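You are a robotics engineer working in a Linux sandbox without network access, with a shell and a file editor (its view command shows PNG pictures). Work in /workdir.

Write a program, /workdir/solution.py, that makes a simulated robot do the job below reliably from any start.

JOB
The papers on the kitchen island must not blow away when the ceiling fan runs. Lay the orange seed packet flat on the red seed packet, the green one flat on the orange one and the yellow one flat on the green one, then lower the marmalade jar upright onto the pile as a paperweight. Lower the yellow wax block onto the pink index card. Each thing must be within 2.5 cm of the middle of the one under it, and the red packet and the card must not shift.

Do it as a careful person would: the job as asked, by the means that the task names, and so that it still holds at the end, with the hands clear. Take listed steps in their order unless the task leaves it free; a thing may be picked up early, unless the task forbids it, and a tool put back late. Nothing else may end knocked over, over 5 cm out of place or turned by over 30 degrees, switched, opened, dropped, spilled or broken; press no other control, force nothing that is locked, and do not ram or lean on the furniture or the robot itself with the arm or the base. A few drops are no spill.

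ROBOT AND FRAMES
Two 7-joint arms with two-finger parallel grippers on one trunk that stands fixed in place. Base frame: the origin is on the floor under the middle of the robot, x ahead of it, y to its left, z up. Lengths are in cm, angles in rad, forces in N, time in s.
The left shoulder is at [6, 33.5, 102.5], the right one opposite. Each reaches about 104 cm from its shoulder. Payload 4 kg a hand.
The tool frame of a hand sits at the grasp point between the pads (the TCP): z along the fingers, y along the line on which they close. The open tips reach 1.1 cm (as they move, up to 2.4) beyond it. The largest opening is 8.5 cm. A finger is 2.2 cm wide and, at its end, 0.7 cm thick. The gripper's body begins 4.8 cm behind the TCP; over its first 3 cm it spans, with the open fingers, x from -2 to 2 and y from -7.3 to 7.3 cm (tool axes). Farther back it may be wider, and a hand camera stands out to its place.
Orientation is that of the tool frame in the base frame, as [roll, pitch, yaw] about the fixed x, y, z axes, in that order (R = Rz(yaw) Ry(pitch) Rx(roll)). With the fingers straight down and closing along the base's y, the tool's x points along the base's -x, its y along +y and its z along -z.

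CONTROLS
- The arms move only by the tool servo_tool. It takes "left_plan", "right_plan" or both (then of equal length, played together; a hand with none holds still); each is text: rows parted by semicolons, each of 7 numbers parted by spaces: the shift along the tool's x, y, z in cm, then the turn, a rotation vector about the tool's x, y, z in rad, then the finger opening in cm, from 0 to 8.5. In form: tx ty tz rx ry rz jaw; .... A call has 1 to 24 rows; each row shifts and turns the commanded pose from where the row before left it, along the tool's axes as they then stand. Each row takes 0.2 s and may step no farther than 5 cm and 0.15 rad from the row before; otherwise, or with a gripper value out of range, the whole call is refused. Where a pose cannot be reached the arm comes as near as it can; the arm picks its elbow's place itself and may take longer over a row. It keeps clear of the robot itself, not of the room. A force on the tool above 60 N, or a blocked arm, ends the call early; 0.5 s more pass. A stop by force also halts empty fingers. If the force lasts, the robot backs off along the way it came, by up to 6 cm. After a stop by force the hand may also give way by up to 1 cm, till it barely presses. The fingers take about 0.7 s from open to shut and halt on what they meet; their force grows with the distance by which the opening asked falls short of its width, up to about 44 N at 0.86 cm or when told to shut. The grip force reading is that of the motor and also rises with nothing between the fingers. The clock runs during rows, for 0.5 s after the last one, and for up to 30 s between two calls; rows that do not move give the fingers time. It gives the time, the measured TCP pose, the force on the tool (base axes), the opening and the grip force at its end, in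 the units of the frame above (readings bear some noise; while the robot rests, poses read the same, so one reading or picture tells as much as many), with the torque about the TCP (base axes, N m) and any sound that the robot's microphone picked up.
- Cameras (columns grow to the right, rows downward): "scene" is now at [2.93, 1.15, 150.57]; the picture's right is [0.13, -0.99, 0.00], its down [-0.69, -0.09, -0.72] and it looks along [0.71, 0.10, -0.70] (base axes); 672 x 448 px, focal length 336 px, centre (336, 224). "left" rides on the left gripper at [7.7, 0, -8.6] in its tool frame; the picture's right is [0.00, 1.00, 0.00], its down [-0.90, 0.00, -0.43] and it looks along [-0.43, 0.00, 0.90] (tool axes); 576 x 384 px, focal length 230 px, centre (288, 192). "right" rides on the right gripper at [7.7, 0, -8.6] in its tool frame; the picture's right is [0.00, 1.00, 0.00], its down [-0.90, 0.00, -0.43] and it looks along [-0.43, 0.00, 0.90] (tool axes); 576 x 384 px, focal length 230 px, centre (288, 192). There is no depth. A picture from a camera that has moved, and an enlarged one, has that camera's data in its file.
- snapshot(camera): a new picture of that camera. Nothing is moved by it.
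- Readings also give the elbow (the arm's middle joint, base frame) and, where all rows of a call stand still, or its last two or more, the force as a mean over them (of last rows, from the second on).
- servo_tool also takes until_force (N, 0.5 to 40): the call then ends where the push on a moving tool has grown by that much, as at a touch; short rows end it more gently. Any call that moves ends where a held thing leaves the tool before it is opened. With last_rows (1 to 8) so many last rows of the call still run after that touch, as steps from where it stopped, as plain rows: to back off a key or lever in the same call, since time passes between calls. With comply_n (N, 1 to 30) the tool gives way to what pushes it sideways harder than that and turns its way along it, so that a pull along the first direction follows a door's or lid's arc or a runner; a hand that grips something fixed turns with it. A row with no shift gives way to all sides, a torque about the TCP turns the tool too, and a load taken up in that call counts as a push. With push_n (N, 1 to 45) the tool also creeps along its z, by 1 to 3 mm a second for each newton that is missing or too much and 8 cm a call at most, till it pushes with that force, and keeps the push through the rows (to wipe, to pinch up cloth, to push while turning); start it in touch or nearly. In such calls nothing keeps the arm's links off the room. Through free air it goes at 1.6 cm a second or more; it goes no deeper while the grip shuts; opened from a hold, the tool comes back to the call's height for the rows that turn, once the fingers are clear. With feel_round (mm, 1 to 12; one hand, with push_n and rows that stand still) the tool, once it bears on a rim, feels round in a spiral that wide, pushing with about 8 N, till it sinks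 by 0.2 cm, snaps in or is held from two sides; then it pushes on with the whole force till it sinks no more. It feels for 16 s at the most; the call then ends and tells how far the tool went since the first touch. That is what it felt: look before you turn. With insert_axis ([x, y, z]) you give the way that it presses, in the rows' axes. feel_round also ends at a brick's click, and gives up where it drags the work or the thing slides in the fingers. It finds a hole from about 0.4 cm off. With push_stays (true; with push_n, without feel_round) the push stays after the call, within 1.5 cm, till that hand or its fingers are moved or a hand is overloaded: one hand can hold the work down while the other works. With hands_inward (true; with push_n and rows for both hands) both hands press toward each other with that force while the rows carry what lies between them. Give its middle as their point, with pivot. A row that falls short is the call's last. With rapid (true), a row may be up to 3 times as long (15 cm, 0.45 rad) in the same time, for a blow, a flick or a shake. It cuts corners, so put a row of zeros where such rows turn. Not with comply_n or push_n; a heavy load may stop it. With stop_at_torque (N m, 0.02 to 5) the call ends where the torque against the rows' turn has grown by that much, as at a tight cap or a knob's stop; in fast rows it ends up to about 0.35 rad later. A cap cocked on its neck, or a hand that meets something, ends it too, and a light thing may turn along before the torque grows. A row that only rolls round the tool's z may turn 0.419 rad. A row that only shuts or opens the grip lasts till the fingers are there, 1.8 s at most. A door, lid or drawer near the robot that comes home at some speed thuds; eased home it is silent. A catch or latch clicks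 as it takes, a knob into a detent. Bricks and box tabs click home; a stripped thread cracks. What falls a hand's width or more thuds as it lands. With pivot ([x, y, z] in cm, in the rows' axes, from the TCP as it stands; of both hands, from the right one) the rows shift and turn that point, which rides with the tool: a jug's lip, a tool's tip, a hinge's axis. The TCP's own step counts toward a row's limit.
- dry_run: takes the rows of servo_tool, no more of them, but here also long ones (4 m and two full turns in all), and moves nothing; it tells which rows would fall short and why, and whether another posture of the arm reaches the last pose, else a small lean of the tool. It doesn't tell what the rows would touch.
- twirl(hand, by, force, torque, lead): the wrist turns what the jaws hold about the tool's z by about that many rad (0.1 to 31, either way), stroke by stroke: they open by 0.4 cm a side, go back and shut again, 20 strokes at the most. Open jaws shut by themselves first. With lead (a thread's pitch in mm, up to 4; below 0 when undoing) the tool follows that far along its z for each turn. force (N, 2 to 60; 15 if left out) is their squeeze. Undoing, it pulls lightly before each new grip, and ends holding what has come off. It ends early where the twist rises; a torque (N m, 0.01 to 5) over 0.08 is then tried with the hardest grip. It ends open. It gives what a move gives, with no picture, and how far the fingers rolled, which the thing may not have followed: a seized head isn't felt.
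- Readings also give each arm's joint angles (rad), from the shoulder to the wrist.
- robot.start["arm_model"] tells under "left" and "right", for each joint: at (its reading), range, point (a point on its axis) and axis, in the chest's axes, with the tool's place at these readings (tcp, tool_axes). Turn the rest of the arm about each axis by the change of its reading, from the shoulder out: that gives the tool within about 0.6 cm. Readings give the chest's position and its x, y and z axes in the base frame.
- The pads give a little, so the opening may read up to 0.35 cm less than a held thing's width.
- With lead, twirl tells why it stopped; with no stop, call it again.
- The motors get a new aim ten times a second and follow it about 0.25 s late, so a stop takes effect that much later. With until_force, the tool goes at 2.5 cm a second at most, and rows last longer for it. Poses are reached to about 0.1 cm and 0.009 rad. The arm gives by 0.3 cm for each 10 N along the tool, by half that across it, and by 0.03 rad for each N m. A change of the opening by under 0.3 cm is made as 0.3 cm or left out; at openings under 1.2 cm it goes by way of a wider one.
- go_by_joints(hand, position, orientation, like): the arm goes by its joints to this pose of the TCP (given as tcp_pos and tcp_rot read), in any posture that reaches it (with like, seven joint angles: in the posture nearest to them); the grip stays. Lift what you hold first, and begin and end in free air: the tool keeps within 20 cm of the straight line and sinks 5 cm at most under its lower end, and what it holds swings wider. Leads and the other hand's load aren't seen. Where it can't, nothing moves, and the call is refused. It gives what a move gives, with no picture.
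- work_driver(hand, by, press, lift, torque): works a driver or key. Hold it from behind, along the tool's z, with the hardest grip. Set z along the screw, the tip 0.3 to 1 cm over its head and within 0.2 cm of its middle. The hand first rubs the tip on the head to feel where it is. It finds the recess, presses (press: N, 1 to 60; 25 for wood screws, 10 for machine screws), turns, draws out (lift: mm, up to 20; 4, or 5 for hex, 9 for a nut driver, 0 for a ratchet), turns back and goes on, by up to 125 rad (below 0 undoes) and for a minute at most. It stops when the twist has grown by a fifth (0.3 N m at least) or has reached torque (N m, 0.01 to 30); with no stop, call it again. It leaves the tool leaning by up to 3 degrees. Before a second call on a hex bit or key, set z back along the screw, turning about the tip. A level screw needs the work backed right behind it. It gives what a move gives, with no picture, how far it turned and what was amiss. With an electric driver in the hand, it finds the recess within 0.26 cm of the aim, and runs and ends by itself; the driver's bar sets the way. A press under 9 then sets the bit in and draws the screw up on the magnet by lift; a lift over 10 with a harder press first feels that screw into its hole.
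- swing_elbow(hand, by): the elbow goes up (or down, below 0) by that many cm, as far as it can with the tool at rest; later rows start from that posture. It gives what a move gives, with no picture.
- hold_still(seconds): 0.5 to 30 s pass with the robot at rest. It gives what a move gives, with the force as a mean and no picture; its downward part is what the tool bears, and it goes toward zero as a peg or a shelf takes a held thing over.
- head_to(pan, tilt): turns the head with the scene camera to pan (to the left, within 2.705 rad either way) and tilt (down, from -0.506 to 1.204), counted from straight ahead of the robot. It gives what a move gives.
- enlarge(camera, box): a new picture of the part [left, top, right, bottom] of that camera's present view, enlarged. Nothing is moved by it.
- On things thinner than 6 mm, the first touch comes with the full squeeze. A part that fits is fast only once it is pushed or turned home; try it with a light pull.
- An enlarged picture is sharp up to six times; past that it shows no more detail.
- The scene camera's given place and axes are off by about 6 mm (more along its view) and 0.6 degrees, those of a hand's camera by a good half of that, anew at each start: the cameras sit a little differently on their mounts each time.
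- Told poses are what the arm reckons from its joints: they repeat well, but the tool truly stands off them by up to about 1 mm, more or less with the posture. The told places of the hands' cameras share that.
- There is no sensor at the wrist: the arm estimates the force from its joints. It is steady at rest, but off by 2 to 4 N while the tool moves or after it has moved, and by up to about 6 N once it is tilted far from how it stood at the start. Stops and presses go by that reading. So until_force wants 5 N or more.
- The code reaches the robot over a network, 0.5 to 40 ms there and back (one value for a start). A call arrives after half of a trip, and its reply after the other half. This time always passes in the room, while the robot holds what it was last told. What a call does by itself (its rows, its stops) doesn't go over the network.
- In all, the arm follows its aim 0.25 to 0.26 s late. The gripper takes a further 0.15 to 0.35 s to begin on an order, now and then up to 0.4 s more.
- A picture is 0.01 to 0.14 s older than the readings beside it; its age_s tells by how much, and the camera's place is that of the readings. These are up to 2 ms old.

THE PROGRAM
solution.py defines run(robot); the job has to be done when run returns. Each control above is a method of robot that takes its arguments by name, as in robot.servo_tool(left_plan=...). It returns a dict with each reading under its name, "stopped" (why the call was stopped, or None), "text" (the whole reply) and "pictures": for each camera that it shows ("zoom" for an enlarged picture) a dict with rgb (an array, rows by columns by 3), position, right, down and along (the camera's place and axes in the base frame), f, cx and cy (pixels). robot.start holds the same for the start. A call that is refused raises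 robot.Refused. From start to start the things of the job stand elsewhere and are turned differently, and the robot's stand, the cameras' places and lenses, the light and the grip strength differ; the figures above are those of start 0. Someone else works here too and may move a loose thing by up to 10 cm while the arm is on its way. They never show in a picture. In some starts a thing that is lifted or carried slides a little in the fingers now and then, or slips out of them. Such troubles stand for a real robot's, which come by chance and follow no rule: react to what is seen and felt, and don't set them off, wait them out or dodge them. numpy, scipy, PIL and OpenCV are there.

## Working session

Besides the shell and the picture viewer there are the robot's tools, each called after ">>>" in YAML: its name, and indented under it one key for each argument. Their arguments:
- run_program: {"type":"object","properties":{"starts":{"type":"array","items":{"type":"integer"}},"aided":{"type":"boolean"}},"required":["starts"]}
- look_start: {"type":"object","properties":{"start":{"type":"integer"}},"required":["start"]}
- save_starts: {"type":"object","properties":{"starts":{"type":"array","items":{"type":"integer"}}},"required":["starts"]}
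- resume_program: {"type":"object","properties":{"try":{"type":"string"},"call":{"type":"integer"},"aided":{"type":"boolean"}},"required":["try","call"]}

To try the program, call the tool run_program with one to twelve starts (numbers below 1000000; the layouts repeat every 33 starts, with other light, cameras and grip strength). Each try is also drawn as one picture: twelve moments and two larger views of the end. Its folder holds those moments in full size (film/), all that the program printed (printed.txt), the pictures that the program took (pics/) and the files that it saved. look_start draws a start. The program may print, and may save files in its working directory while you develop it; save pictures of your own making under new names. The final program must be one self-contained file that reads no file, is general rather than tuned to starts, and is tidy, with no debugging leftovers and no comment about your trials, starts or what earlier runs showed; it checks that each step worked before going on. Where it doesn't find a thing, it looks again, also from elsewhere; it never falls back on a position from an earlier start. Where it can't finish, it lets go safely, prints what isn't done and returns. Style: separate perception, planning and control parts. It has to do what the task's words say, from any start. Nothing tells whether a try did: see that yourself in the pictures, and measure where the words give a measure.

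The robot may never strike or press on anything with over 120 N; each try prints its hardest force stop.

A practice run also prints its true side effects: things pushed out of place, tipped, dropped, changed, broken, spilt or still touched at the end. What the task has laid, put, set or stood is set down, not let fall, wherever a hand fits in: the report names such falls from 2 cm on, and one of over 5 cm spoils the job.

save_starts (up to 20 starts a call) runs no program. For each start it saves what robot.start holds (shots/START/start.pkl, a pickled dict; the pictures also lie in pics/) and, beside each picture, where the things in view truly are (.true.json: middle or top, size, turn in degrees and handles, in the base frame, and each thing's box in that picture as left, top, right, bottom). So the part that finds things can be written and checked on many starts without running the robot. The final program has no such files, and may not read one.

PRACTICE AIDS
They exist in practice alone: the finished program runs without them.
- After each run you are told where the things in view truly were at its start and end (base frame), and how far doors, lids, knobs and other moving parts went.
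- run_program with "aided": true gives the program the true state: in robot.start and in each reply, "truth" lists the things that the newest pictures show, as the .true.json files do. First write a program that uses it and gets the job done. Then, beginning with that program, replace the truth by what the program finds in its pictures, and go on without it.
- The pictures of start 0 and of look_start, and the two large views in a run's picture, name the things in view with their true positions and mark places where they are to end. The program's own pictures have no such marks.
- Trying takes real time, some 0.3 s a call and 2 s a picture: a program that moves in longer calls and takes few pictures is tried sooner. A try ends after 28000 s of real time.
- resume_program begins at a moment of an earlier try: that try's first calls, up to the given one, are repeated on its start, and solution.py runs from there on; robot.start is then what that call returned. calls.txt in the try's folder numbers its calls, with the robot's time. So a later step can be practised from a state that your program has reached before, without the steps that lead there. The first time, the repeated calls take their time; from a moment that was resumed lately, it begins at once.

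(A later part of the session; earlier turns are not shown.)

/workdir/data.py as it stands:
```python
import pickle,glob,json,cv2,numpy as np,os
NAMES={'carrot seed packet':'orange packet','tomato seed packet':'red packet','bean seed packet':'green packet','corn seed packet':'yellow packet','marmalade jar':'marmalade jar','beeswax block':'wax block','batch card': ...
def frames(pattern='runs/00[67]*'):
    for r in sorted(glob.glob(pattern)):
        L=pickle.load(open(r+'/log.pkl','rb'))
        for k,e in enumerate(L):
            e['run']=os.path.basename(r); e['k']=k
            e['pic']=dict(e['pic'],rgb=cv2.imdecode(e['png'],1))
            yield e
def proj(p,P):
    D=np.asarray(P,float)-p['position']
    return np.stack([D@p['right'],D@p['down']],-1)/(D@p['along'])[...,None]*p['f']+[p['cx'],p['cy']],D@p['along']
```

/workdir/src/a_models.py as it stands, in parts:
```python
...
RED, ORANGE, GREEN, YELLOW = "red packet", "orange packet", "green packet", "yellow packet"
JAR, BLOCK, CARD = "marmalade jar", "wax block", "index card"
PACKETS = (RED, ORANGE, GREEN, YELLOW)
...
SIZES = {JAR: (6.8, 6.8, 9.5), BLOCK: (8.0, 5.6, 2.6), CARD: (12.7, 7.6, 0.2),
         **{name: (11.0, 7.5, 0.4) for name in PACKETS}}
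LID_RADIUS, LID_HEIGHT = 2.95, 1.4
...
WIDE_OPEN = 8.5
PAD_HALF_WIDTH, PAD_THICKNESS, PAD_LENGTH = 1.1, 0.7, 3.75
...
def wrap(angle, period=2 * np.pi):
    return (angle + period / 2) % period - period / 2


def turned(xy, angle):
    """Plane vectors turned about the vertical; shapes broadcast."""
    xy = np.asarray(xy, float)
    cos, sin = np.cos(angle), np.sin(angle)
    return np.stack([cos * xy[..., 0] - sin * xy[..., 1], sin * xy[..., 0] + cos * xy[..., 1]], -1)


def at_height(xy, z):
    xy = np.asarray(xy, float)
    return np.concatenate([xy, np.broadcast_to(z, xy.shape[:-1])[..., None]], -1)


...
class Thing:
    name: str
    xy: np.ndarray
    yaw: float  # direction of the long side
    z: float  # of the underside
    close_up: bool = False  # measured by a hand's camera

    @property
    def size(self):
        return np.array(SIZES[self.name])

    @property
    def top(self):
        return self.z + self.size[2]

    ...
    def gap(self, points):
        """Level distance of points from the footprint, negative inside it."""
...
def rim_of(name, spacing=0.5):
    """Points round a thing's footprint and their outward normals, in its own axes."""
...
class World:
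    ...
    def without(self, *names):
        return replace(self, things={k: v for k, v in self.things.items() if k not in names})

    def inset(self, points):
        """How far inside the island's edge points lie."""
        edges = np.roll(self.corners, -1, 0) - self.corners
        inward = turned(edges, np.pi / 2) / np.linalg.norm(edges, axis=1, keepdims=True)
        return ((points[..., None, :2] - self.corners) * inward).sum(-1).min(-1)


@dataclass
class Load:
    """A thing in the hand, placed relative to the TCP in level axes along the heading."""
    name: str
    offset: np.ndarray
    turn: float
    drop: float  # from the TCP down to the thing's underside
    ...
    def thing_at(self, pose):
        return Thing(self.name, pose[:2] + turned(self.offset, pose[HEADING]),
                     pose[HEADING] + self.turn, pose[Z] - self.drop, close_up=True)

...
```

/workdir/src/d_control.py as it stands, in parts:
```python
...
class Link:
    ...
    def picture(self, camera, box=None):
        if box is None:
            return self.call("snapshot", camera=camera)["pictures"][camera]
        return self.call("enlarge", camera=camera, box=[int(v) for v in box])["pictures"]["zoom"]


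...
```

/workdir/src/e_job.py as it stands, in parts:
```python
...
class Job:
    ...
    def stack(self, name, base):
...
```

```bash
cd /workdir; cat > src/b_see.py <<'E'


# ======================================================================================
# Perception
# ======================================================================================

WOOD = np.array([0.80, 0.64, 0.54])  # pictures are balanced so that the island has this colour
# Middle hue and its range in degrees, least saturation and least chroma, after balancing.
PAINTS = {RED: (4, 9, 0.28, 0.22), ORANGE: (29, 8, 0.39, 0.33), GREEN: (115, 45, 0.14, 0.07),
          CARD: (-28, 20, 0.14, 0.14), **{name: (49, 13, 0.30, 0.26) for name in (YELLOW, BLOCK, JAR)}}
FINGERTIP = np.array([PAD_HALF_WIDTH, WIDE_OPEN / 2, 1.05])  # corner nearest the camera, tool frame
SEARCH_RADIUS = 14.0
SURE, PLAUSIBLE = 0.85, 0.62  # shares of an outline that the picture bears out


def ramp(value, middle, half_width):
    return np.clip(0.5 + (value - middle) / (2 * half_width), 0, 1)


def disc(radius):
    return cv2.getStructuringElement(cv2.MORPH_ELLIPSE, (2 * radius + 1,) * 2)


def hue_saturation_value(rgb):
    return cv2.split(cv2.cvtColor(rgb.astype(np.float32), cv2.COLOR_RGB2HSV))


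class View:
    """A picture and the place of its camera."""

    def __init__(self, picture, doubt):
        self.rgb = cv2.GaussianBlur(picture["rgb"].astype(np.float32) / 255, (0, 0), 0.7)
        self.eye = np.array(picture["position"], float)
        self.axes = np.array([picture[axis] for axis in ("right", "down", "along")], float)
        self.focal, self.centre = picture["f"], np.array([picture["cx"], picture["cy"]]) - 0.5
        self.shape = self.rgb.shape[:2]
        self.doubt = doubt  # of what is measured in it, for each cm of distance

    def depth(self, points):
        return (points - self.eye) @ self.axes[2]

    def project(self, points):
        local = (points - self.eye) @ self.axes.T
        return self.centre + self.focal * local[..., :2] / np.maximum(local[..., 2:], 1e-3)

    def rays(self, pixels):
        return at_height((pixels - self.centre) / self.focal, 1.0) @ self.axes

    def on_level(self, pixels, z):
        rays = self.rays(pixels)
        return (self.eye + rays * (z - self.eye[2]) / np.minimum(rays[..., 2:], -1e-3))[..., :2]

    def sample(self, image, points):
        """An image's values where points show; NaN outside the picture."""
        columns, rows = np.moveaxis(self.project(points), -1, 0)
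        return ndimage.map_coordinates(image, [rows, columns], order=1, cval=np.nan)

    def silhouette(self, thing):
        rim = thing.xy + turned(rim_of(thing.name)[0], thing.yaw)
        points = np.vstack([at_height(rim, z) for z in np.linspace(thing.z, thing.top, 6)])
        pixels = self.project(points[self.depth(points) > 1.0])
        mask = np.zeros(self.shape, np.uint8)
        if len(pixels) > 2:
            cv2.fillConvexPoly(mask, cv2.convexHull(pixels.round().astype(np.int32)), 1)
        return cv2.dilate(mask, disc(3)) > 0

    def bare_wood(self, world):
        """The colour of the island in this picture, or None if too little of it shows."""
        pixels = np.moveaxis(np.mgrid[:self.shape[1]:4, :self.shape[0]:4], 0, -1).reshape(-1, 2)
        colours = self.rgb[pixels[:, 1], pixels[:, 0]]
        hue, saturation, value = (v[0] for v in hue_saturation_value(colours[None]))
        wooden = (world.inset(self.on_level(pixels, world.top)) > 2.0) & (np.abs(hue - 22) < 12) \
            & (np.abs(saturation - 0.38) < 0.2) & (value > 0.3)
        return np.median(colours[wooden], 0) if wooden.sum() > 200 else None

    def balance(self, wood):
        self.hue, self.saturation, self.value = hue_saturation_value(self.rgb * WOOD / wood)
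        drab = (self.value < 0.3) | ((self.saturation < 0.12) & (self.value < 0.8))
        self.hand = cv2.morphologyEx(drab.astype(np.uint8), cv2.MORPH_CLOSE, disc(2))
        self.hand = cv2.morphologyEx(self.hand, cv2.MORPH_OPEN, np.ones((7, 7), np.uint8))

    def evidence(self, name, others):
        """How much each pixel has a thing's colour, from 0 to 1; NaN where it may be hidden."""
        hue, spread, saturation, chroma = PAINTS[name]
        paint = np.minimum.reduce([ramp(-np.abs(wrap(self.hue - hue, 360)), -spread, 2.5),
                                   ramp(self.saturation, saturation, 0.04),
                                   ramp(self.saturation * self.value, chroma, 0.04)])
        hidden = cv2.dilate(self.hand, disc(2)) > 0
        for other in others:
            hidden |= self.silhouette(other)
        return np.where(hidden, np.nan, paint)


def find_island(view, top):
    """The corners of the island's top in a picture from the head, or None."""
    pixels = np.moveaxis(np.mgrid[:view.shape[0], :view.shape[1]][::-1], 0, -1)
    ground = view.on_level(pixels, top)
    in_reach = np.linalg.norm(ground, axis=-1) < 125.0
    hue, saturation, value = hue_saturation_value(cv2.GaussianBlur(view.rgb, (0, 0), 1.3))
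    tan = in_reach & (np.abs(saturation - 0.36) < 0.18) & (value > 0.35)
    best, best_fill = None, 0.75
    for middle in range(10, 34, 2):  # the island is the region of one hue that fills a rectangle
        mask = (tan & (np.abs(hue - middle) < 4)).astype(np.uint8)
        count, labels, stats, _ = cv2.connectedComponentsWithStats(
            cv2.morphologyEx(mask, cv2.MORPH_OPEN, disc(1)))
        if count < 2:
            continue
        points = ground[labels == 1 + np.argmax(stats[1:, cv2.CC_STAT_AREA])]
        frame = cv2.minAreaRect(points.astype(np.float32))
        area = (view.depth(at_height(points, top)) ** 3).sum() / view.focal ** 2 / (view.eye[2] - top)
        fill = (area + 600.0) / np.prod(np.maximum(frame[1], 1.0))
        if area > 1500.0 and fill > best_fill:
            best, best_fill = cv2.boxPoints(frame).astype(float), fill
    return best


@dataclass
class Sighting:
    thing: Thing
    shown: float  # share of the outline that is in plain view
    match: float  # share of that which the picture bears out

    @property
    def plausible(self):
        return self.shown > 0.3 and self.match > PLAUSIBLE


def outline(view, thing, xy, yaw, spacing):
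    """Points and normals round a thing (round the jar's lid) as it shows from a view, at many poses."""
    rim, normals = rim_of(thing.name, spacing)
    low = thing.z
    if thing.name == JAR:
        rim, low = normals * LID_RADIUS, thing.top - LID_HEIGHT
    yaw = np.asarray(yaw)[..., None]
    rim, normals = xy[..., None, :] + turned(rim, yaw), turned(normals, yaw)
    near_side = ((view.eye[:2] - rim) * normals).sum(-1) > 0
    return at_height(rim, np.where(near_side, low, thing.top)), at_height(normals, 0.0)


def find_edges(view, evidence, points, normals, reach):
    """Along each normal: where the colour ends (NaN if it does not), and whether one can tell."""
    steps = np.linspace(-reach, reach, 25)
    profiles = view.sample(evidence, points[:, None] + steps[:, None] * normals[:, None])
    known = np.isfinite(profiles)
    tally = np.cumsum(np.where(known, profiles - 0.5, 0), 1)
    last = np.argmax(tally, 1).clip(0, len(steps) - 2)
    rows = np.arange(len(points))
    inner, outer = profiles[rows, last], profiles[rows, last + 1]
    found = (inner > 0.5) & (outer <= 0.5) & (last > 0) & (last < len(steps) - 2)
    share = (inner - 0.5) / np.where(found, inner - outer, np.nan)
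    return steps[last] + share * (steps[1] - steps[0]), known[:, 6:19].all(1)


def fit(view, evidence, guess, held=False):
    """Draw a thing's outline onto the edges of its colour. A held thing may also rise or sink."""
    thing, swell = replace(guess), 0.0
    pixel = np.linalg.norm(view.eye - at_height(thing.xy, thing.top)) / view.focal
    tolerance = 0.15 + 1.5 * pixel
    for reach in (1.5, 1.5, 1.1, 0.8, 0.8, 0.8):
        points, normals = outline(view, thing, thing.xy, thing.yaw, 0.5)
        misses, shown = find_edges(view, evidence, points + swell * normals, normals, reach)
        arms, sight = points[:, :2] - thing.xy, points - view.eye
        slopes = np.column_stack([normals[:, :2], (turned(arms, np.pi / 2) * normals[:, :2]).sum(1),
                                  (sight * normals).sum(1) / -sight[:, 2] if held else 1 + 0 * shown])
        found = np.isfinite(misses)
        slopes, step = slopes[found], np.zeros(4)
        stiffness = np.diag([0.3, 0.3, 5.0, 0.1 if held else 8.0])
        for scale in (2.0, 1.0, 0.5, 0.5):
            weights = 1 / (1 + ((misses[found] - slopes @ step) / (scale * tolerance * reach)) ** 2)
            step = np.linalg.solve((slopes.T * weights) @ slopes + stiffness,
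                                   (slopes.T * weights) @ misses[found] - stiffness[3] * swell)
        thing.xy, thing.yaw = thing.xy + step[:2], thing.yaw + step[2]
        if held:
            thing.z += step[3]
        else:
            swell = np.clip(swell + step[3], -tolerance, tolerance)
    match = (np.abs(misses[shown]) < tolerance).sum() / max(shown.sum(), 1)
    face = view.sample(evidence, at_height(thing.xy + turned(face_of(thing.name), thing.yaw), thing.top))
    if np.isfinite(face).any():
        match *= min(np.nanmean(face) / 0.9, 1.0)
    sight = at_height(thing.xy, thing.top) - view.eye
    thing.doubt = view.doubt * (sight @ sight) / -sight[2] / max(shown.mean(), 0.1)
    return Sighting(thing, shown.mean(), match)


@lru_cache(None)
def face_of(name):
    """Points of a thing's top that have its plain colour, in its own axes."""
    rim, normals = rim_of(name, 1.0)
    if name == JAR:
        return normals * (LID_RADIUS - 0.5)
    if name == BLOCK:
        return np.vstack([rim * share for share in (0.2, 0.5, 0.8)])
    return rim * (1 - 2.0 / np.array(SIZES[name][:2]))


def search(view, evidence, guess, places, held=False):
    """The best sightings of a thing among places, best first."""
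    nearby = turned([1.8, 0], np.arange(6) * np.pi / 3)
    painted = np.nan_to_num(view.sample(evidence, at_height(places[:, None] + nearby, guess.top)))
    places = places[painted.mean(1) > 0.3]
    yaws = [guess.yaw] if guess.name == JAR or held else np.radians(np.arange(0, 180, 12))
    xy, yaw = np.repeat(places, len(yaws), 0), np.tile(yaws, len(places))
    points, normals = outline(view, guess, xy, yaw, 1.4)
    inner, outer = (np.nan_to_num(view.sample(evidence, points + side * normals) - 0.5).mean(1)
                    for side in (-1.0, 0.8))
    scores, sightings = inner - outer, []
    while len(sightings) < 4 and scores.max(initial=0) > 0.25:
        best = np.argmax(scores)
        sightings.append(fit(view, evidence, replace(guess, xy=xy[best], yaw=yaw[best]), held))
        scores[np.linalg.norm(xy - xy[best], axis=1) < 3.0] = 0
    return sorted((s for s in sightings if s.plausible), key=lambda s: -s.match)


def obstructions(thing, others):
    """The things that may hide a thing or be mistaken for it."""
    def mistakable(other):
        alike = PAINTS[other.name] == PAINTS[thing.name] or (thing.name, other.name) == (ORANGE, JAR)
        return alike and other.gap(thing.xy) > 0

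    return [other for other in others
            if other.name != thing.name and (other.top > thing.top + 0.25 or mistakable(other))]


def update(world, view, held=None):
    """Bring the world into line with a view. Returns the names of the things measured in it."""
    seen, doubtful = {}, {}
    for thing in sorted(world.things.values(), key=lambda thing: -thing.top):
        if thing.top > view.eye[2] - 4.0:
            continue
        evidence = view.evidence(thing.name, obstructions(thing, world.things.values()))
        sighting = fit(view, evidence, thing, thing.name == held)
        if sighting.plausible and sighting.match > SURE:
            seen[thing.name] = sighting.thing
        elif sighting.shown > 0.3:
            doubtful[thing.name] = sighting
    wanted = [world.things.get(name) or Thing(name, None, 0.0, world.top) for name in SIZES
              if name in doubtful or name not in world.things]
    while wanted:
        known = [*world.without(*seen, *(thing.name for thing in wanted)).things.values(), *seen.values()]
        options = [doubtful[thing.name] for thing in wanted if thing.name in doubtful]
        for thing in wanted:
            places = world.places(0.8)
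            if thing.xy is not None:
                places = places[np.linalg.norm(places - thing.xy, axis=1) < SEARCH_RADIUS]
            evidence = view.evidence(thing.name, obstructions(thing, known) if thing.xy is not None else known)
            options += search(view, evidence, thing, places, thing.name == held)
        best = max((s for s in options if s.plausible), key=lambda s: s.match + 0.3 * s.shown, default=None)
        if best is None:
            break
        seen[best.thing.name] = best.thing
        wanted = [thing for thing in wanted if thing.name != best.thing.name]
    return seen, wanted
E
python3 - <<'E'
import re
s=open('/workdir/src/a_models.py').read()
s=s.replace("    close_up: bool = False  # measured by a hand's camera\n","    doubt: float = 0.3  # how far off the place may be\n")
s=s.replace("pose[Z] - self.drop, close_up=True)","pose[Z] - self.drop)")
s=s.replace('''        return ((points[..., None, :2] - self.corners) * inward).sum(-1).min(-1)
''','''        return ((points[..., None, :2] - self.corners) * inward).sum(-1).min(-1)

    def places(self, spacing):
        """A grid of points over the island."""
        ticks = (np.arange(low, high, spacing)
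                 for low, high in zip(self.corners.min(0), self.corners.max(0)))
        grid = np.stack(np.meshgrid(*ticks), -1).reshape(-1, 2)
        return grid[self.inset(grid) > 0]
''')
open('/workdir/src/a_models.py','w').write(s)
E
cat > lib.py <<'E'
exec(open('/workdir/src/a_models.py').read()+open('/workdir/src/b_see.py').read()+open('/workdir/src/c_plan.py').read())
from data import *
np.set_printoptions(precision=2,suppress=True,linewidth=170)
def from_truth(t):
    n=NAMES[t['name']]
    return Thing(n,np.array(t['centre'][:2]),np.radians(t['yaw']+(90 if n in PACKETS else 0)),t['centre'][2]-SIZES[n][2]/2)
def truth_of(ts): return {NAMES[t['name']]:from_truth(t) for t in ts if t['name'] in NAMES}
def draw(view,things,col=(0,255,0),im=None):
    if im is None: im=np.ascontiguousarray((view.rgb[...,::-1]*255).astype(np.uint8))
    for t in things:
        P,_=outline(view,t,t.xy,t.yaw,0.5)
        for u,v in view.project(P)[view.depth(P)>1].clip(-9,2000): cv2.circle(im,(int(round(u)),int(round(v))),1,col,-1)
    return im
def sheet(ims,cols=3,size=(576,384),out='tmp/m.png'):
    ims=[cv2.resize(i,size) for i in ims]
    while len(ims)%cols: ims.append(ims[0]*0)
    cv2.imwrite(out,np.vstack([np.hstack(ims[i:i+cols]) for i in range(0,len(ims),cols)]))
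E
cat > tmp/isl.py <<'E'
import sys; sys.path.insert(0,'.')
from lib import *
import time
ims=[]
for e in frames():
    if e['cam']=='scene' and e['k']<3:
        v=View(e['pic'],0.012); t=time.time(); c=find_island(v,88.)
        print(e['run'],e['k'],None if c is None else (c.min(0),c.max(0),np.linalg.norm(c[1]-c[0]).round(1),np.linalg.norm(c[2]-c[1]).round(1)),round(time.time()-t,2))
E
python3 tmp/isl.py
```

```text
006_start0 0 (array([ 48.74, -31.85]), array([98.95, 47.67]), np.float64(48.7), np.float64(78.6)) 0.08
006_start0 1 (array([ 49.04, -31.91]), array([100.1 ,  47.43]), np.float64(49.9), np.float64(78.6)) 0.06
006_start0 2 (array([ 49.33, -31.74]), array([98.42, 47.26]), np.float64(48.2), np.float64(78.5)) 0.06
006_start30 0 (array([ 39.2 , -56.39]), array([87.23, 21.95]), np.float64(77.9), np.float64(47.3)) 0.04
006_start30 1 (array([ 39.15, -56.41]), array([86.84, 21.52]), np.float64(77.7), np.float64(47.3)) 0.04
006_start30 2 (array([ 39.1 , -55.95]), array([86.36, 21.89]), np.float64(77.3), np.float64(46.3)) 0.07
007_start1 0 (array([ 53. , -42.7]), array([100.77,  35.56]), np.float64(47.4), np.float64(78.0)) 0.04
007_start1 1 (array([ 52.69, -42.75]), array([101.3 ,  35.97]), np.float64(47.8), np.float64(78.2)) 0.03
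007_start1 2 (array([ 53. , -42.2]), array([100.56,  35.42]), np.float64(47.3), np.float64(77.4)) 0.05
007_start11 0 (array([ 58.71, -31.83]), array([106.84,  46.92]), np.float64(47.9), np.float64(78.6)) 0.05
007_start11 1 (array([ 58.82, -31.48]), array([107.09,  46.06]), np.float64(77.5), np.float64(48.2)) 0.05
007_start11 2 (array([ 59.02, -31.52]), array([106.42,  45.56]), np.float64(47.4), np.float64(77.1)) 0.06
007_start12 0 (array([ 39.08, -55.26]), array([86.62, 22.31]), np.float64(77.5), np.float64(47.4)) 0.04
007_start12 1 (array([ 39.16, -55.98]), array([86.79, 22.44]), np.float64(47.4), np.float64(78.3)) 0.04
007_start12 2 (array([ 39.27, -55.26]), array([86.33, 22.42]), np.float64(77.6), np.float64(46.9)) 0.06
007_start14 0 (array([ 19.32, -38.56]), array([67.56, 40.5 ]), np.float64(46.6), np.float64(78.1)) 0.05
007_start14 1 (array([ 19.03, -38.75]), array([67.81, 41.48]), np.float64(46.7), np.float64(79.0)) 0.05
007_start14 2 (array([ 19.32, -38.39]), array([67.27, 41.48]), np.float64(46.3), np.float64(78.9)) 0.07
007_start2 0 (array([ 40.71, -23.56]), array([90.42, 53.63]), np.float64(48.7), np.float64(76.6)) 0.04
007_start2 1 (array([ 41.78, -23.61]), array([90.35, 53.5 ]), np.float64(47.9), np.float64(76.7)) 0.04
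007_start2 2 (array([ 42.16, -23.44]), array([89.46, 53.39]), np.float64(47.3), np.float64(76.8)) 0.06
007_start20 0 (array([ 48.82, -36.38]), array([94.57, 39.5 ]), np.float64(75.6), np.float64(45.3)) 0.04
007_start20 1 (array([ 48.76, -36.47]), array([95.39, 39.32]), np.float64(75.5), np.float64(46.2)) 0.04
007_start20 2 (array([ 49.13, -36.23]), array([94.05, 39.36]), np.float64(75.5), np.float64(44.7)) 0.05
007_start25 0 (array([ 25.93, -37.4 ]), array([71.93, 38.91]), np.float64(45.7), np.float64(76.1)) 0.04
007_start25 1 (array([ 25.91, -37.36]), array([71.79, 39.08]), np.float64(45.8), np.float64(76.4)) 0.05
007_start25 2 (array([ 25.92, -37.3 ]), array([71.61, 38.86]), np.float64(45.6), np.float64(76.1)) 0.06
007_start28 0 (array([ 48.85, -31.48]), array([98.67, 48.02]), np.float64(79.4), np.float64(49.6)) 0.06
007_start28 1 (array([ 48.95, -31.61]), array([97.27, 48.18]), np.float64(79.7), np.float64(48.2)) 0.06
007_start28 2 (array([15.27, 14.33]), array([104.86,  91.15]), np.float64(30.5), np.float64(88.6)) 0.07
007_start3 0 (array([ 42.14, -32.73]), array([90.2 , 44.66]), np.float64(46.6), np.float64(76.5)) 0.05
007_start3 1 (array([ 42.78, -32.54]), array([89.91, 44.21]), np.float64(46.7), np.float64(76.5)) 0.05
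007_start3 2 (array([ 42.9 , -32.47]), array([88.98, 43.95]), np.float64(45.8), np.float64(76.2)) 0.06
007_start4 0 (array([ 42.47, -41.74]), array([89.27, 34.04]), np.float64(75.2), np.float64(45.9)) 0.05
007_start4 1 (array([ 42.84, -41.91]), array([89.91, 34.31]), np.float64(75.6), np.float64(46.1)) 0.05
007_start4 2 (array([ 42.94, -41.73]), array([89.6 , 34.15]), np.float64(75.3), np.float64(45.6)) 0.06
007_start6 0 None 0.06
007_start6 1 None 0.06
007_start6 2 None 0.07
007_start9 0 (array([ 39.29, -23.15]), array([86.67, 54.29]), np.float64(45.7), np.float64(76.5)) 0.05
007_start9 1 (array([ 39.51, -23.78]), array([86.6 , 54.05]), np.float64(45.7), np.float64(77.0)) 0.06
007_start9 2 (array([ 39.83, -23.04]), array([85.78, 53.38]), np.float64(44.9), np.float64(75.8)) 0.08
```

```bash
cd /workdir; cat > tmp/isl2.py <<'E'
import sys; sys.path.insert(0,'.')
from lib import *
ims=[]
for e in frames('runs/007_start[62]*'):
    if e['k']==1 and e['run'] in('007_start6','007_start28','007_start25'):
        v=View(e['pic'],0.012); rgb=cv2.GaussianBlur(v.rgb,(0,0),1.3)
        h,s,val=hue_saturation_value(rgb)
        ims.append(e['pic']['rgb'][...,::-1])
        ims.append(cv2.applyColorMap(np.clip((h-10)*8,0,255).astype(np.uint8),cv2.COLORMAP_JET))
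        ims.append(cv2.applyColorMap(np.clip(np.log((rgb[...,0]+.01)/(rgb[...,1]+.01))*600,0,255).astype(np.uint8),cv2.COLORMAP_JET))
sheet(ims,3,(504,336))
E
python3 tmp/isl2.py
```

```text
(no output)
```

View /workdir/tmp/m.png

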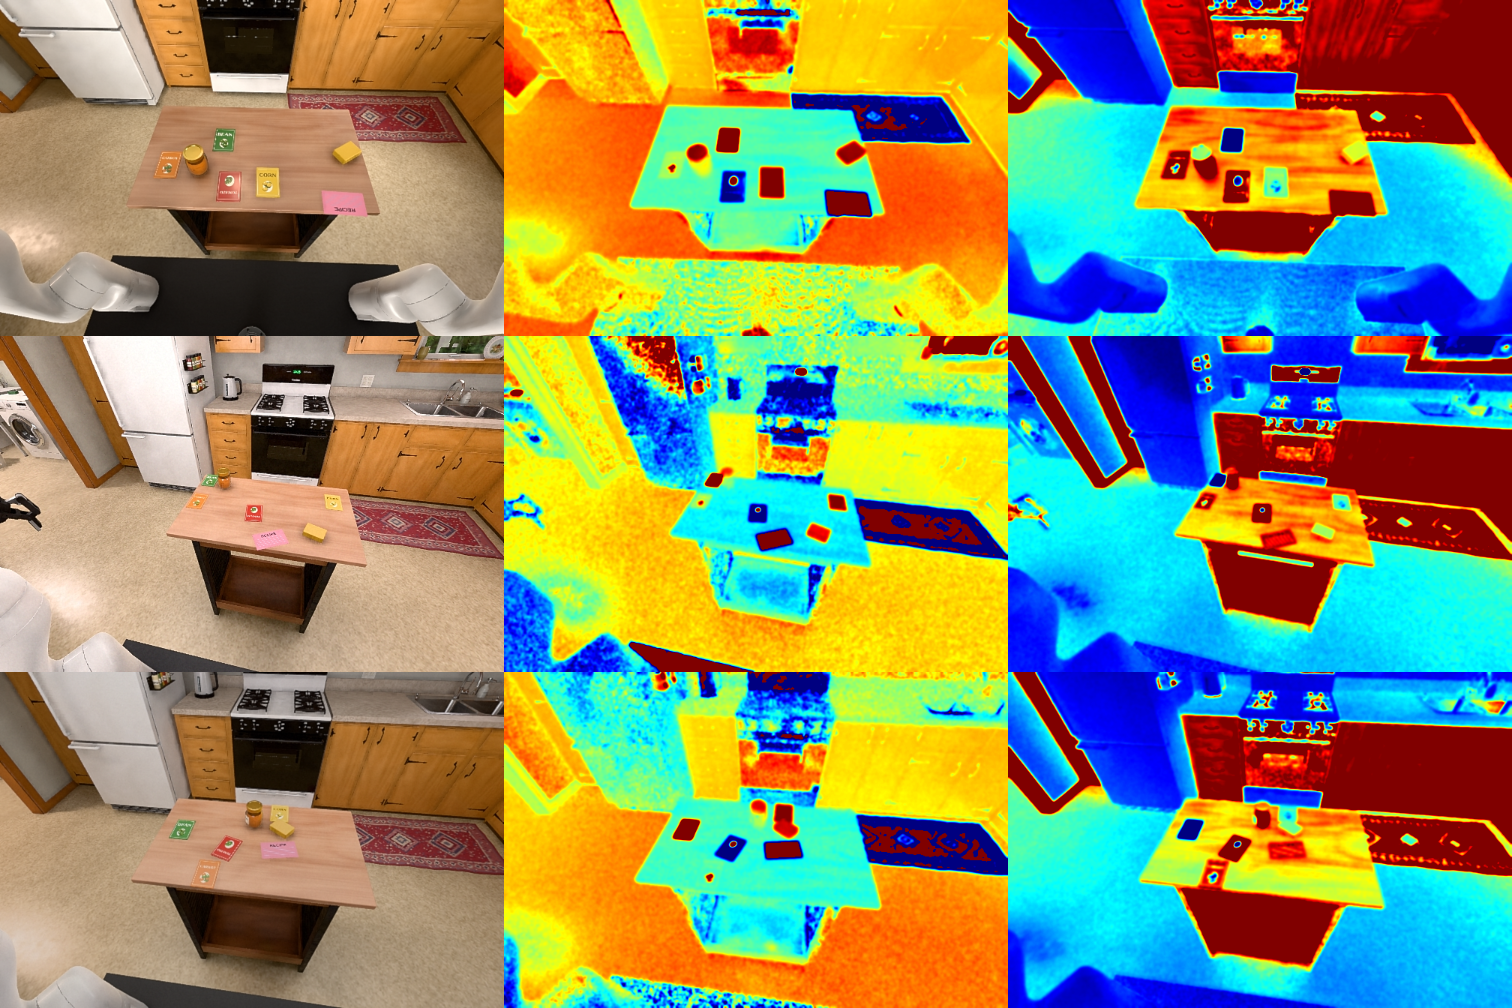

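```bash
cd /workdir; python3 - <<'E'
s=open('src/b_see.py').read()
a=s.index('def find_island'); b=s.index('@dataclass\nclass Sighting')
s=s[:a]+'''def find_island(view, top):
    """The corners of the island's top: the region of one reddish tan that best fills a rectangle."""
    ground = view.on_level(view.pixels(), top)
    areas = view.depth(at_height(ground, top)) ** 3 / view.focal ** 2 / (view.eye[2] - top)
    rgb = cv2.GaussianBlur(view.rgb, (0, 0), 1.0)
    redness = np.log((rgb[..., 0] + 0.01) / (rgb[..., 1] + 0.01))
    tan = wood_like(rgb) & (np.linalg.norm(ground, axis=-1) < 130.0)
    best, best_score = None, 0.0
    for least in np.arange(0.12, 0.34, 0.02):
        mask = cv2.morphologyEx((tan & (redness > least)).astype(np.uint8), cv2.MORPH_OPEN, disc(2))
        labels, count = ndimage.label(mask)
        for label, area in enumerate(ndimage.sum(areas, labels, range(1, count + 1)), 1):
            if area > 1500.0:
                frame = cv2.minAreaRect(ground[labels == label].astype(np.float32))
                score = area - 0.6 * np.prod(frame[1])
                if score > best_score:
                    best, best_score = cv2.boxPoints(frame).astype(float), score
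    return best


'''+s[b:]
s=s.replace('''class View:
''','''def wood_like(rgb):
    hue, saturation, value = hue_saturation_value(rgb)
    return (np.abs(hue - 22) < 11) & (np.abs(saturation - 0.37) < 0.19) & (value > 0.3)


class View:
''')
a=s.index('        pixels = np.moveaxis(np.mgrid[:self.shape[1]:4'); b=s.index('    def balance')
s=s[:a]+'''        inset = world.inset(self.on_level(self.pixels()[::4, ::4], world.top))
        colours = self.rgb[::4, ::4][(inset > 2.0) & wood_like(self.rgb[::4, ::4])]
        return np.median(colours, 0) if len(colours) > 200 else None

'''+s[b:]
s=s.replace('''    def depth(self, points):''','''    def pixels(self):
        return np.stack(np.meshgrid(np.arange(self.shape[1]), np.arange(self.shape[0])), -1)

    def depth(self, points):''')
open('src/b_see.py','w').write(s)
E
python3 tmp/isl.py | awk '{printf "%s ", $0; if (NR%1==0) print ""}' | sed 's/np.float64//g; s/array//g' | grep -E " 1 |28|start6"; cat > tmp/isl3.py <<'E'
import sys; sys.path.insert(0,'.')
from lib import *
for s in range(40):
    st=pickle.load(open(f'shots/{s}/start.pkl','rb')); v=View(st['pictures']['scene'],0.012); c=find_island(v,88.)
    print(s,None if c is None else sorted([int(np.linalg.norm(c[1]-c[0])),int(np.linalg.norm(c[2]-c[1]))]), None if c is None else World(88,c).inset(c.mean(0))>0,end=' | ')
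E
python3 tmp/isl3.py
```

```text
006_start0 1 (([ 48.03, -32.33]), ([98.95, 47.73]), (48.9), (78.8)) 0.08 
006_start30 1 (([ 38.18, -57.19]), ([86.91, 21.66]), (77.8), (47.0)) 0.07 
007_start1 1 (([ 52.73, -43.46]), ([100.99,  36.14]), (47.9), (79.4)) 0.07 
007_start11 1 (([ 58.42, -32.38]), ([107.03,  46.47]), (48.0), (78.5)) 0.08 
007_start12 1 (([ 39.14, -56.73]), ([86.56, 22.83]), (79.5), (47.3)) 0.07 
007_start14 1 (([ 19.03, -39.16]), ([67.76, 41.86]), (46.9), (80.0)) 0.08 
007_start2 1 (([ 42. , -23.9]), ([89.89, 53.56]), (47.7), (77.4)) 0.08 
007_start20 1 (([ 48.2 , -37.59]), ([94.13, 40.08]), (77.1), (44.9)) 0.08 
007_start25 1 (([ 25.78, -38.08]), ([73.04, 39.5 ]), (47.2), (77.5)) 0.09 
007_start28 0 (([ 48.76, -31.98]), ([96.68, 46.74]), (47.8), (78.7)) 0.1 
007_start28 1 (([ 48.71, -32.13]), ([96.71, 47.42]), (79.4), (47.8)) 0.1 
007_start28 2 (([ 48.86, -31.46]), ([96.12, 47.46]), (78.8), (47.0)) 0.14 
007_start3 1 (([ 42.48, -33.2 ]), ([88.95, 43.76]), (45.8), (76.5)) 0.08 
007_start4 1 (([ 42.51, -43.62]), ([90.05, 35.  ]), (77.9), (46.2)) 0.08 
007_start6 0 (([ 38.69, -32.79]), ([87.16, 46.49]), (78.9), (47.8)) 0.1 
007_start6 1 (([ 38.64, -32.1 ]), ([85.88, 46.46]), (78.3), (46.7)) 0.09 
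007_start6 2 (([ 38.45, -31.84]), ([85.82, 46.35]), (77.7), (46.5)) 0.12 
007_start9 1 (([ 38.88, -24.18]), ([86.34, 53.82]), (46.6), (77.5)) 0.09 
0 [48, 77] True | 1 [47, 78] True | 2 None None | 3 [46, 75] True | 4 [45, 75] True | 5 [46, 78] True | 6 [47, 78] True | 7 [45, 77] True | 8 [46, 76] True | 9 [46, 76] True | 10 [46, 77] True | 11 [48, 71] True | 12 [47, 79] True | 13 [46, 77] True | 14 [47, 80] True | 15 [47, 78] True | 16 [46, 76] True | 17 [47, 77] True | 18 [47, 77] True | 19 [49, 78] True | 20 [44, 76] True | 21 [46, 77] True | 22 [44, 76] True | 23 [47, 78] True | 24 [47, 78] True | 25 [46, 77] True | 26 [47, 77] True | 27 [46, 76] True | 28 [47, 78] True | 29 [45, 77] True | 30 [48, 79] True | 31 [47, 78] True | 32 [46, 77] True | 33 [46, 76] True | 34 [45, 68] True | 35 [46, 76] True | 36 [46, 76] True | 37 [46, 78] True | 38 None None | 39 [45, 78] True | 
```

```bash
cd /workdir; cat > tmp/sv.py <<'E'
import sys; sys.path.insert(0,'.')
from lib import *
import time
ims=[]
def test(tag,pic,T,corners):
    v=View(pic,0.012); w=World(88.,corners); v.balance(v.bare_wood(w)); t=time.time()
    seen,lost=update(w,v); dt=time.time()-t
    err={n:np.linalg.norm(seen[n].xy-T[n].xy) for n in seen if n in T}
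    bad=[n for n in err if err[n]>3]
    print(tag,'%.1fs'%dt,'max %.1f'%max(err.values()),'lost',[t.name for t in lost],'BAD' if bad else '',bad)
    if lost or bad:
        im=draw(v,seen.values()); cv2.putText(im,str(tag),(3,14),0,.5,(0,255,0),1); ims.append(im)
for e in frames():
    if e['k']==1: c=find_island(View(e['pic'],0),88.)
    if e['k']==2: test(e['run'],e['pic'],truth_of(e['read']['truth']),c)
if ims: sheet(ims[:9],3,(600,400))
E
python3 tmp/sv.py
```

```text
006_start0 0.8s max 2.9 lost []  []
006_start30 0.9s max 27.7 lost [] BAD ['wax block', 'yellow packet']
007_start1 1.0s max 0.9 lost []  []
007_start11 1.1s max 1.3 lost []  []
007_start12 0.9s max 22.1 lost ['yellow packet'] BAD ['wax block']
007_start14 0.9s max 1.9 lost []  []
007_start2 1.0s max 1.9 lost []  []
007_start20 0.9s max 14.8 lost ['yellow packet'] BAD ['wax block']
007_start25 0.9s max 1.4 lost []  []
007_start28 0.9s max 23.8 lost ['yellow packet'] BAD ['wax block']
007_start3 0.9s max 17.3 lost ['yellow packet'] BAD ['wax block']
007_start4 0.9s max 1.8 lost []  []
007_start6 1.0s max 1.1 lost []  []
007_start9 1.1s max 1.4 lost []  []
```

```bash
cd /workdir; cat > tmp/sv2.py <<'E'
import sys; sys.path.insert(0,'.')
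from lib import *
ims=[]
for e in frames():
    if e['k']==1: c=find_island(View(e['pic'],0),88.)
    if e['k']==2:
        T=truth_of(e['read']['truth']); v=View(e['pic'],0.012); w=World(88.,c); v.balance(v.bare_wood(w)); ev=v.evidence(YELLOW,[])
        out=[]
        for n in (YELLOW,BLOCK,JAR):
            S=search(v,ev,Thing(n,None,0.,88.),w.places(.8))
            out.append(n[:3]+' '+' '.join('%.2f%s'%(s.match,'*' if np.linalg.norm(s.thing.xy-T[n].xy)<3.5 else '') for s in S))
        print(e['run'],' | '.join(out))
        if len(ims)<12:
          for n in (YELLOW,BLOCK,JAR):
            u=v.project(at_height(T[n].xy,T[n].top)).astype(int); box=(slice(max(u[1]-40,0),max(u[1]-40,0)+90),slice(u[0]-45,u[0]+45))
            ims.append(np.hstack([e['pic']['rgb'][box][...,::-1],np.repeat((np.nan_to_num(ev[box],nan=.5)*255).astype(np.uint8)[...,None],3,2)]))
sheet(ims,3,(480,240))
E
python3 tmp/sv2.py
```

```text
006_start0 yel 1.00* 0.76 | wax 1.00* 1.00 | mar 0.88*
006_start30 yel 1.00* 0.76 | wax 1.00 0.98* | mar 0.86* 0.65 0.63
007_start1 yel 1.00* 0.66 | wax 0.98* 0.83 0.70 | mar 0.95*
007_start11 yel 0.99* 0.78 | wax 1.00* 0.72 0.72 | mar 0.68*
007_start12 yel 1.00* | wax 1.00 0.98* | mar 0.81*
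007_start14 yel 1.00* | wax 1.00* 0.70 0.65 | mar 1.00* 0.63
007_start2 yel 1.00* 0.74 | wax 1.00* 0.70 0.70 | mar 1.00* 0.63
007_start20 yel 0.97* | wax 1.00 0.96* | mar 0.74*
007_start25 yel 1.00* 0.78 | wax 1.00* 0.70 | mar 0.93* 0.65
007_start28 yel 1.00* | wax 1.00 0.98* | mar 0.91*
007_start3 yel 1.00* | wax 1.00 0.96* | mar 0.91*
007_start4 yel 1.00* | wax 0.96* 0.69 0.67 | mar 0.81* 0.63
007_start6 yel 0.75* 0.69 | wax 0.78 0.70* | mar 0.76*
007_start9 yel 1.00* 0.73 | wax 0.93* 0.67 | mar 1.00*
```

View /workdir/tmp/m.png

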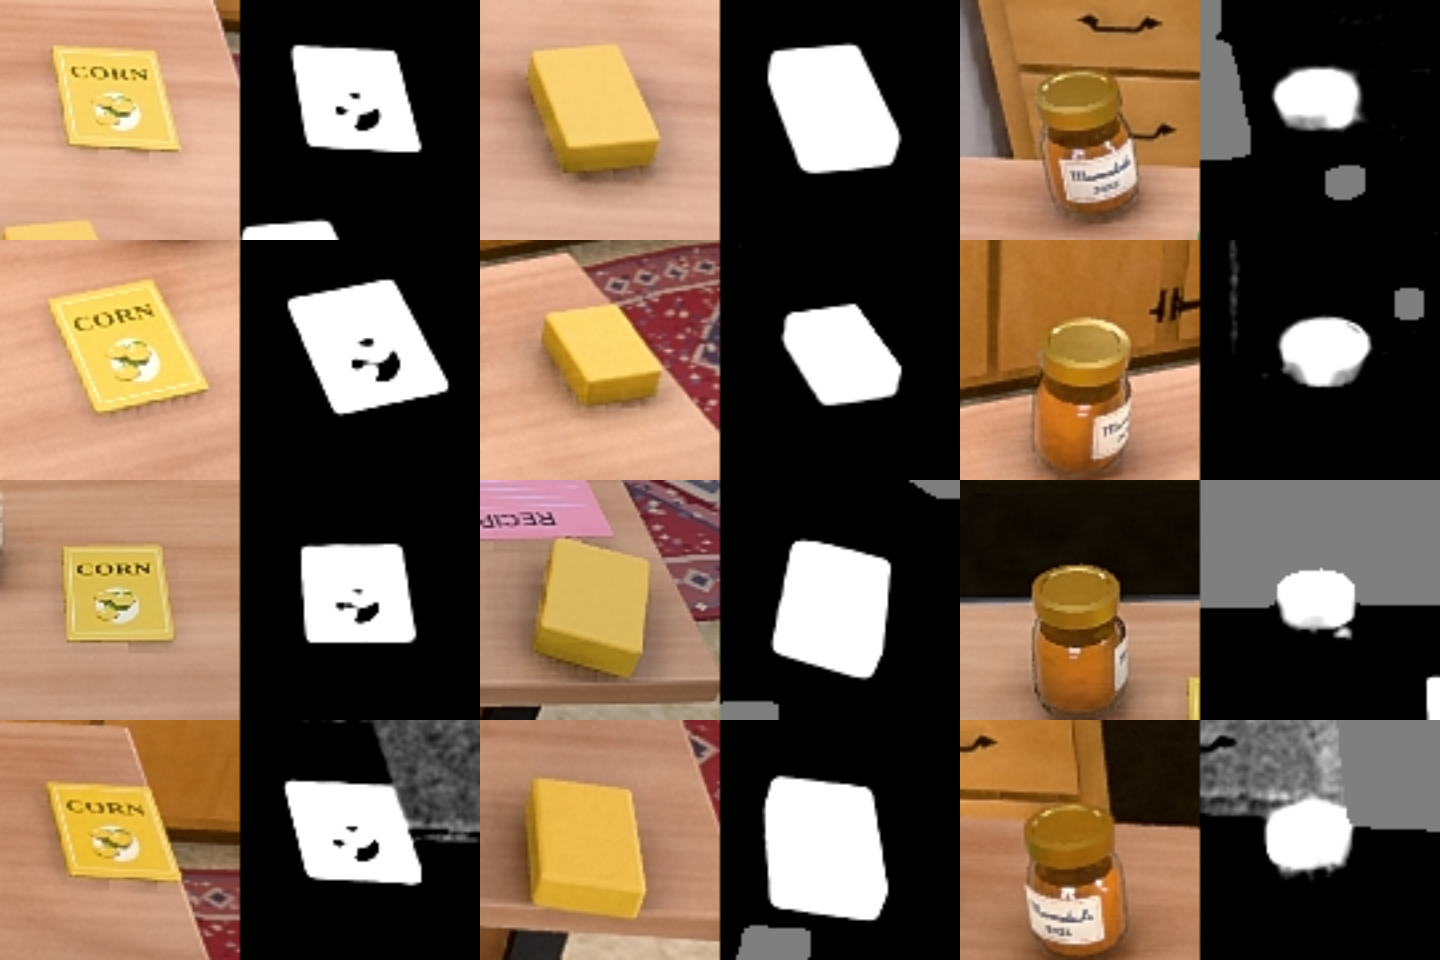

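```bash
cd /workdir; cat > tmp/tips.py <<'E'
import sys; sys.path.insert(0,'.')
from lib import *
def tips(view,position,axes):
    corners=position+(FINGERTIP*[[1,-1,1],[1,1,1]])@axes.T
    rows,cols=np.nonzero(view.hand); px=np.column_stack([cols,rows])
    out=[]
    for exp,sg in zip(view.project(corners),(1,-1)):
        near=px[np.abs(px-exp).max(1)<28]
        if len(near)<100: return None
        lead=near@[sg,-1.0]
        out.append(near[lead>=lead.max()-1].mean(0))
    out=np.array(out); rays=view.rays(out)
    return out-view.project(corners), (corners-rays*WIDE_OPEN/np.linalg.norm(rays[0]-rays[1])-view.eye).mean(0)@axes
R={};ims=[]
for e in frames():
    s=e['cam']
    if s=='scene' or e['opening'][s]<8.4: continue
    v=View(e['pic'],0); w=World(88.,e['world']['corners']); wood=v.bare_wood(w)
    if wood is None: print('nowood'); continue
    v.balance(wood)
    pos=np.array(e['read'][s+'_tcp_pos']); ax=Rotation.from_euler('xyz',e['read'][s+'_tcp_rot']).as_matrix()
    r=tips(v,pos,ax)
    if (e['run'],s) not in R and len(ims)<12:
        im=np.ascontiguousarray(e['pic']['rgb'][...,::-1]); 
        cs,_=cv2.findContours(v.hand,cv2.RETR_LIST,cv2.CHAIN_APPROX_NONE); im2=cv2.resize(im,None,fx=2,fy=2)
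        cv2.drawContours(im2,[c*2 for c in cs],-1,(0,255,0),1); ims.append(im2[400:600,320:820])
    R.setdefault((e['run'],s),[]).append(r)
for k,v in R.items():
    v=[x for x in v if x]; S=np.array([x[1] for x in v]); D=np.array([x[0].ravel() for x in v])
    print(k,len(v),np.median(D,0),'shift',np.median(S,0),'mad',np.percentile(np.abs(S-np.median(S,0)),75,axis=0))
sheet(ims,3,(500,200))
E
python3 tmp/tips.py
```

```text
('006_start0', 'left') 8 [-4.33  6.2  -3.21  6.54] shift [0.23 0.19 0.2 ] mad [0.02 0.02 0.04]
('006_start0', 'right') 9 [ 0.25 12.82  2.12 13.29] shift [ 0.54 -0.06  0.38] mad [1.11 0.79 1.71]
('006_start30', 'right') 13 [3.58 6.04 4.72 6.39] shift [ 0.25 -0.21  0.2 ] mad [0.07 0.03 0.08]
('006_start30', 'left') 9 [-7.01 10.26 -5.56  9.55] shift [0.36 0.32 0.28] mad [0.06 0.02 0.09]
('007_start1', 'left') 11 [ 1.92  3.12 -7.54  2.11] shift [ 0.5   0.15 -0.49] mad [0.09 0.29 0.81]
('007_start1', 'right') 9 [-0.82  2.49  1.14  3.23] shift [0.11 0.   0.15] mad [0.92 0.86 1.98]
('007_start11', 'left') 11 [7.63 4.66 7.24 5.28] shift [ 0.25 -0.38  0.08] mad [0.03 0.02 0.04]
('007_start11', 'right') 6 [ 1.3   7.39 -0.74  7.44] shift [ 0.43 -0.01  0.04] mad [0.08 0.03 0.02]
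('007_start12', 'right') 23 [ 7.71 -3.56  5.79 -3.68] shift [-0.06 -0.37 -0.18] mad [0.13 0.57 1.46]
('007_start12', 'left') 3 [ 1.09 12.12  0.65 11.84] shift [ 0.56 -0.05  0.24] mad [0.19 0.39 0.96]
('007_start14', 'left') 15 [6.87 6.78 4.03 5.87] shift [ 0.46 -0.28 -0.03] mad [0.59 0.84 2.14]
('007_start14', 'right') 3 [ 1.1   0.11 -3.25  0.17] shift [ 0.14  0.05 -0.25] mad [0.47 0.39 0.99]
('007_start2', 'left') 15 [-6.47 -0.75 -1.96 -0.48] shift [-0.18  0.21  0.24] mad [0.04 0.02 0.03]
('007_start2', 'right') 3 [ 7.28  5.11 10.4   4.5 ] shift [ 0.09 -0.44  0.28] mad [0.13 0.   0.09]
('007_start20', 'left') 11 [-9.66  7.1  -8.05  6.94] shift [0.27 0.44 0.23] mad [0.03 0.03 0.02]
('007_start20', 'right') 7 [ -3.8   -3.07 -10.75  -3.2 ] shift [ 0.12  0.37 -0.47] mad [0.09 0.02 0.01]
('007_start25', 'left') 18 [  0.14   5.12 -12.23   5.04] shift [ 0.32  0.37 -0.57] mad [0.27 0.43 1.24]
('007_start28', 'left') 19 [ 2.98  4.61 -2.07  4.5 ] shift [ 0.41 -0.03 -0.17] mad [0.05 0.04 0.06]
('007_start28', 'right') 6 [-2.7  13.42  6.09 12.81] shift [ 0.26 -0.1   0.76] mad [0.32 0.63 1.47]
('007_start3', 'left') 14 [ 7.    5.73 -2.09  5.42] shift [ 0.63 -0.13 -0.42] mad [0.06 0.03 0.05]
('007_start3', 'right') 3 [ 0.73 11.13  1.62 11.2 ] shift [ 0.48 -0.08  0.34] mad [0.16 0.37 0.95]
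('007_start4', 'right') 5 [ 3.73  9.51 10.17  9.6 ] shift [ 0.15 -0.34  0.56] mad [0.05 0.03 0.05]
('007_start4', 'left') 12 [ 2.85  5.16 -2.03  4.89] shift [ 0.26  0.01 -0.04] mad [0.38 0.72 1.97]
('007_start6', 'left') 12 [-7.    9.36 -5.43  7.98] shift [0.3  0.3  0.26] mad [0.05 0.03 0.1 ]
('007_start6', 'right') 6 [4.16 2.48 1.03 2.44] shift [ 0.26 -0.13 -0.14] mad [0.04 0.01 0.01]
('007_start9', 'left') 15 [-5.63  2.22  4.5   2.31] shift [-0.27  0.04  0.6 ] mad [0.8  0.47 0.88]
('007_start9', 'right') 3 [ 4.09  8.94 10.33  8.87] shift [ 0.13 -0.35  0.53] mad [0.06 0.33 0.78]
```

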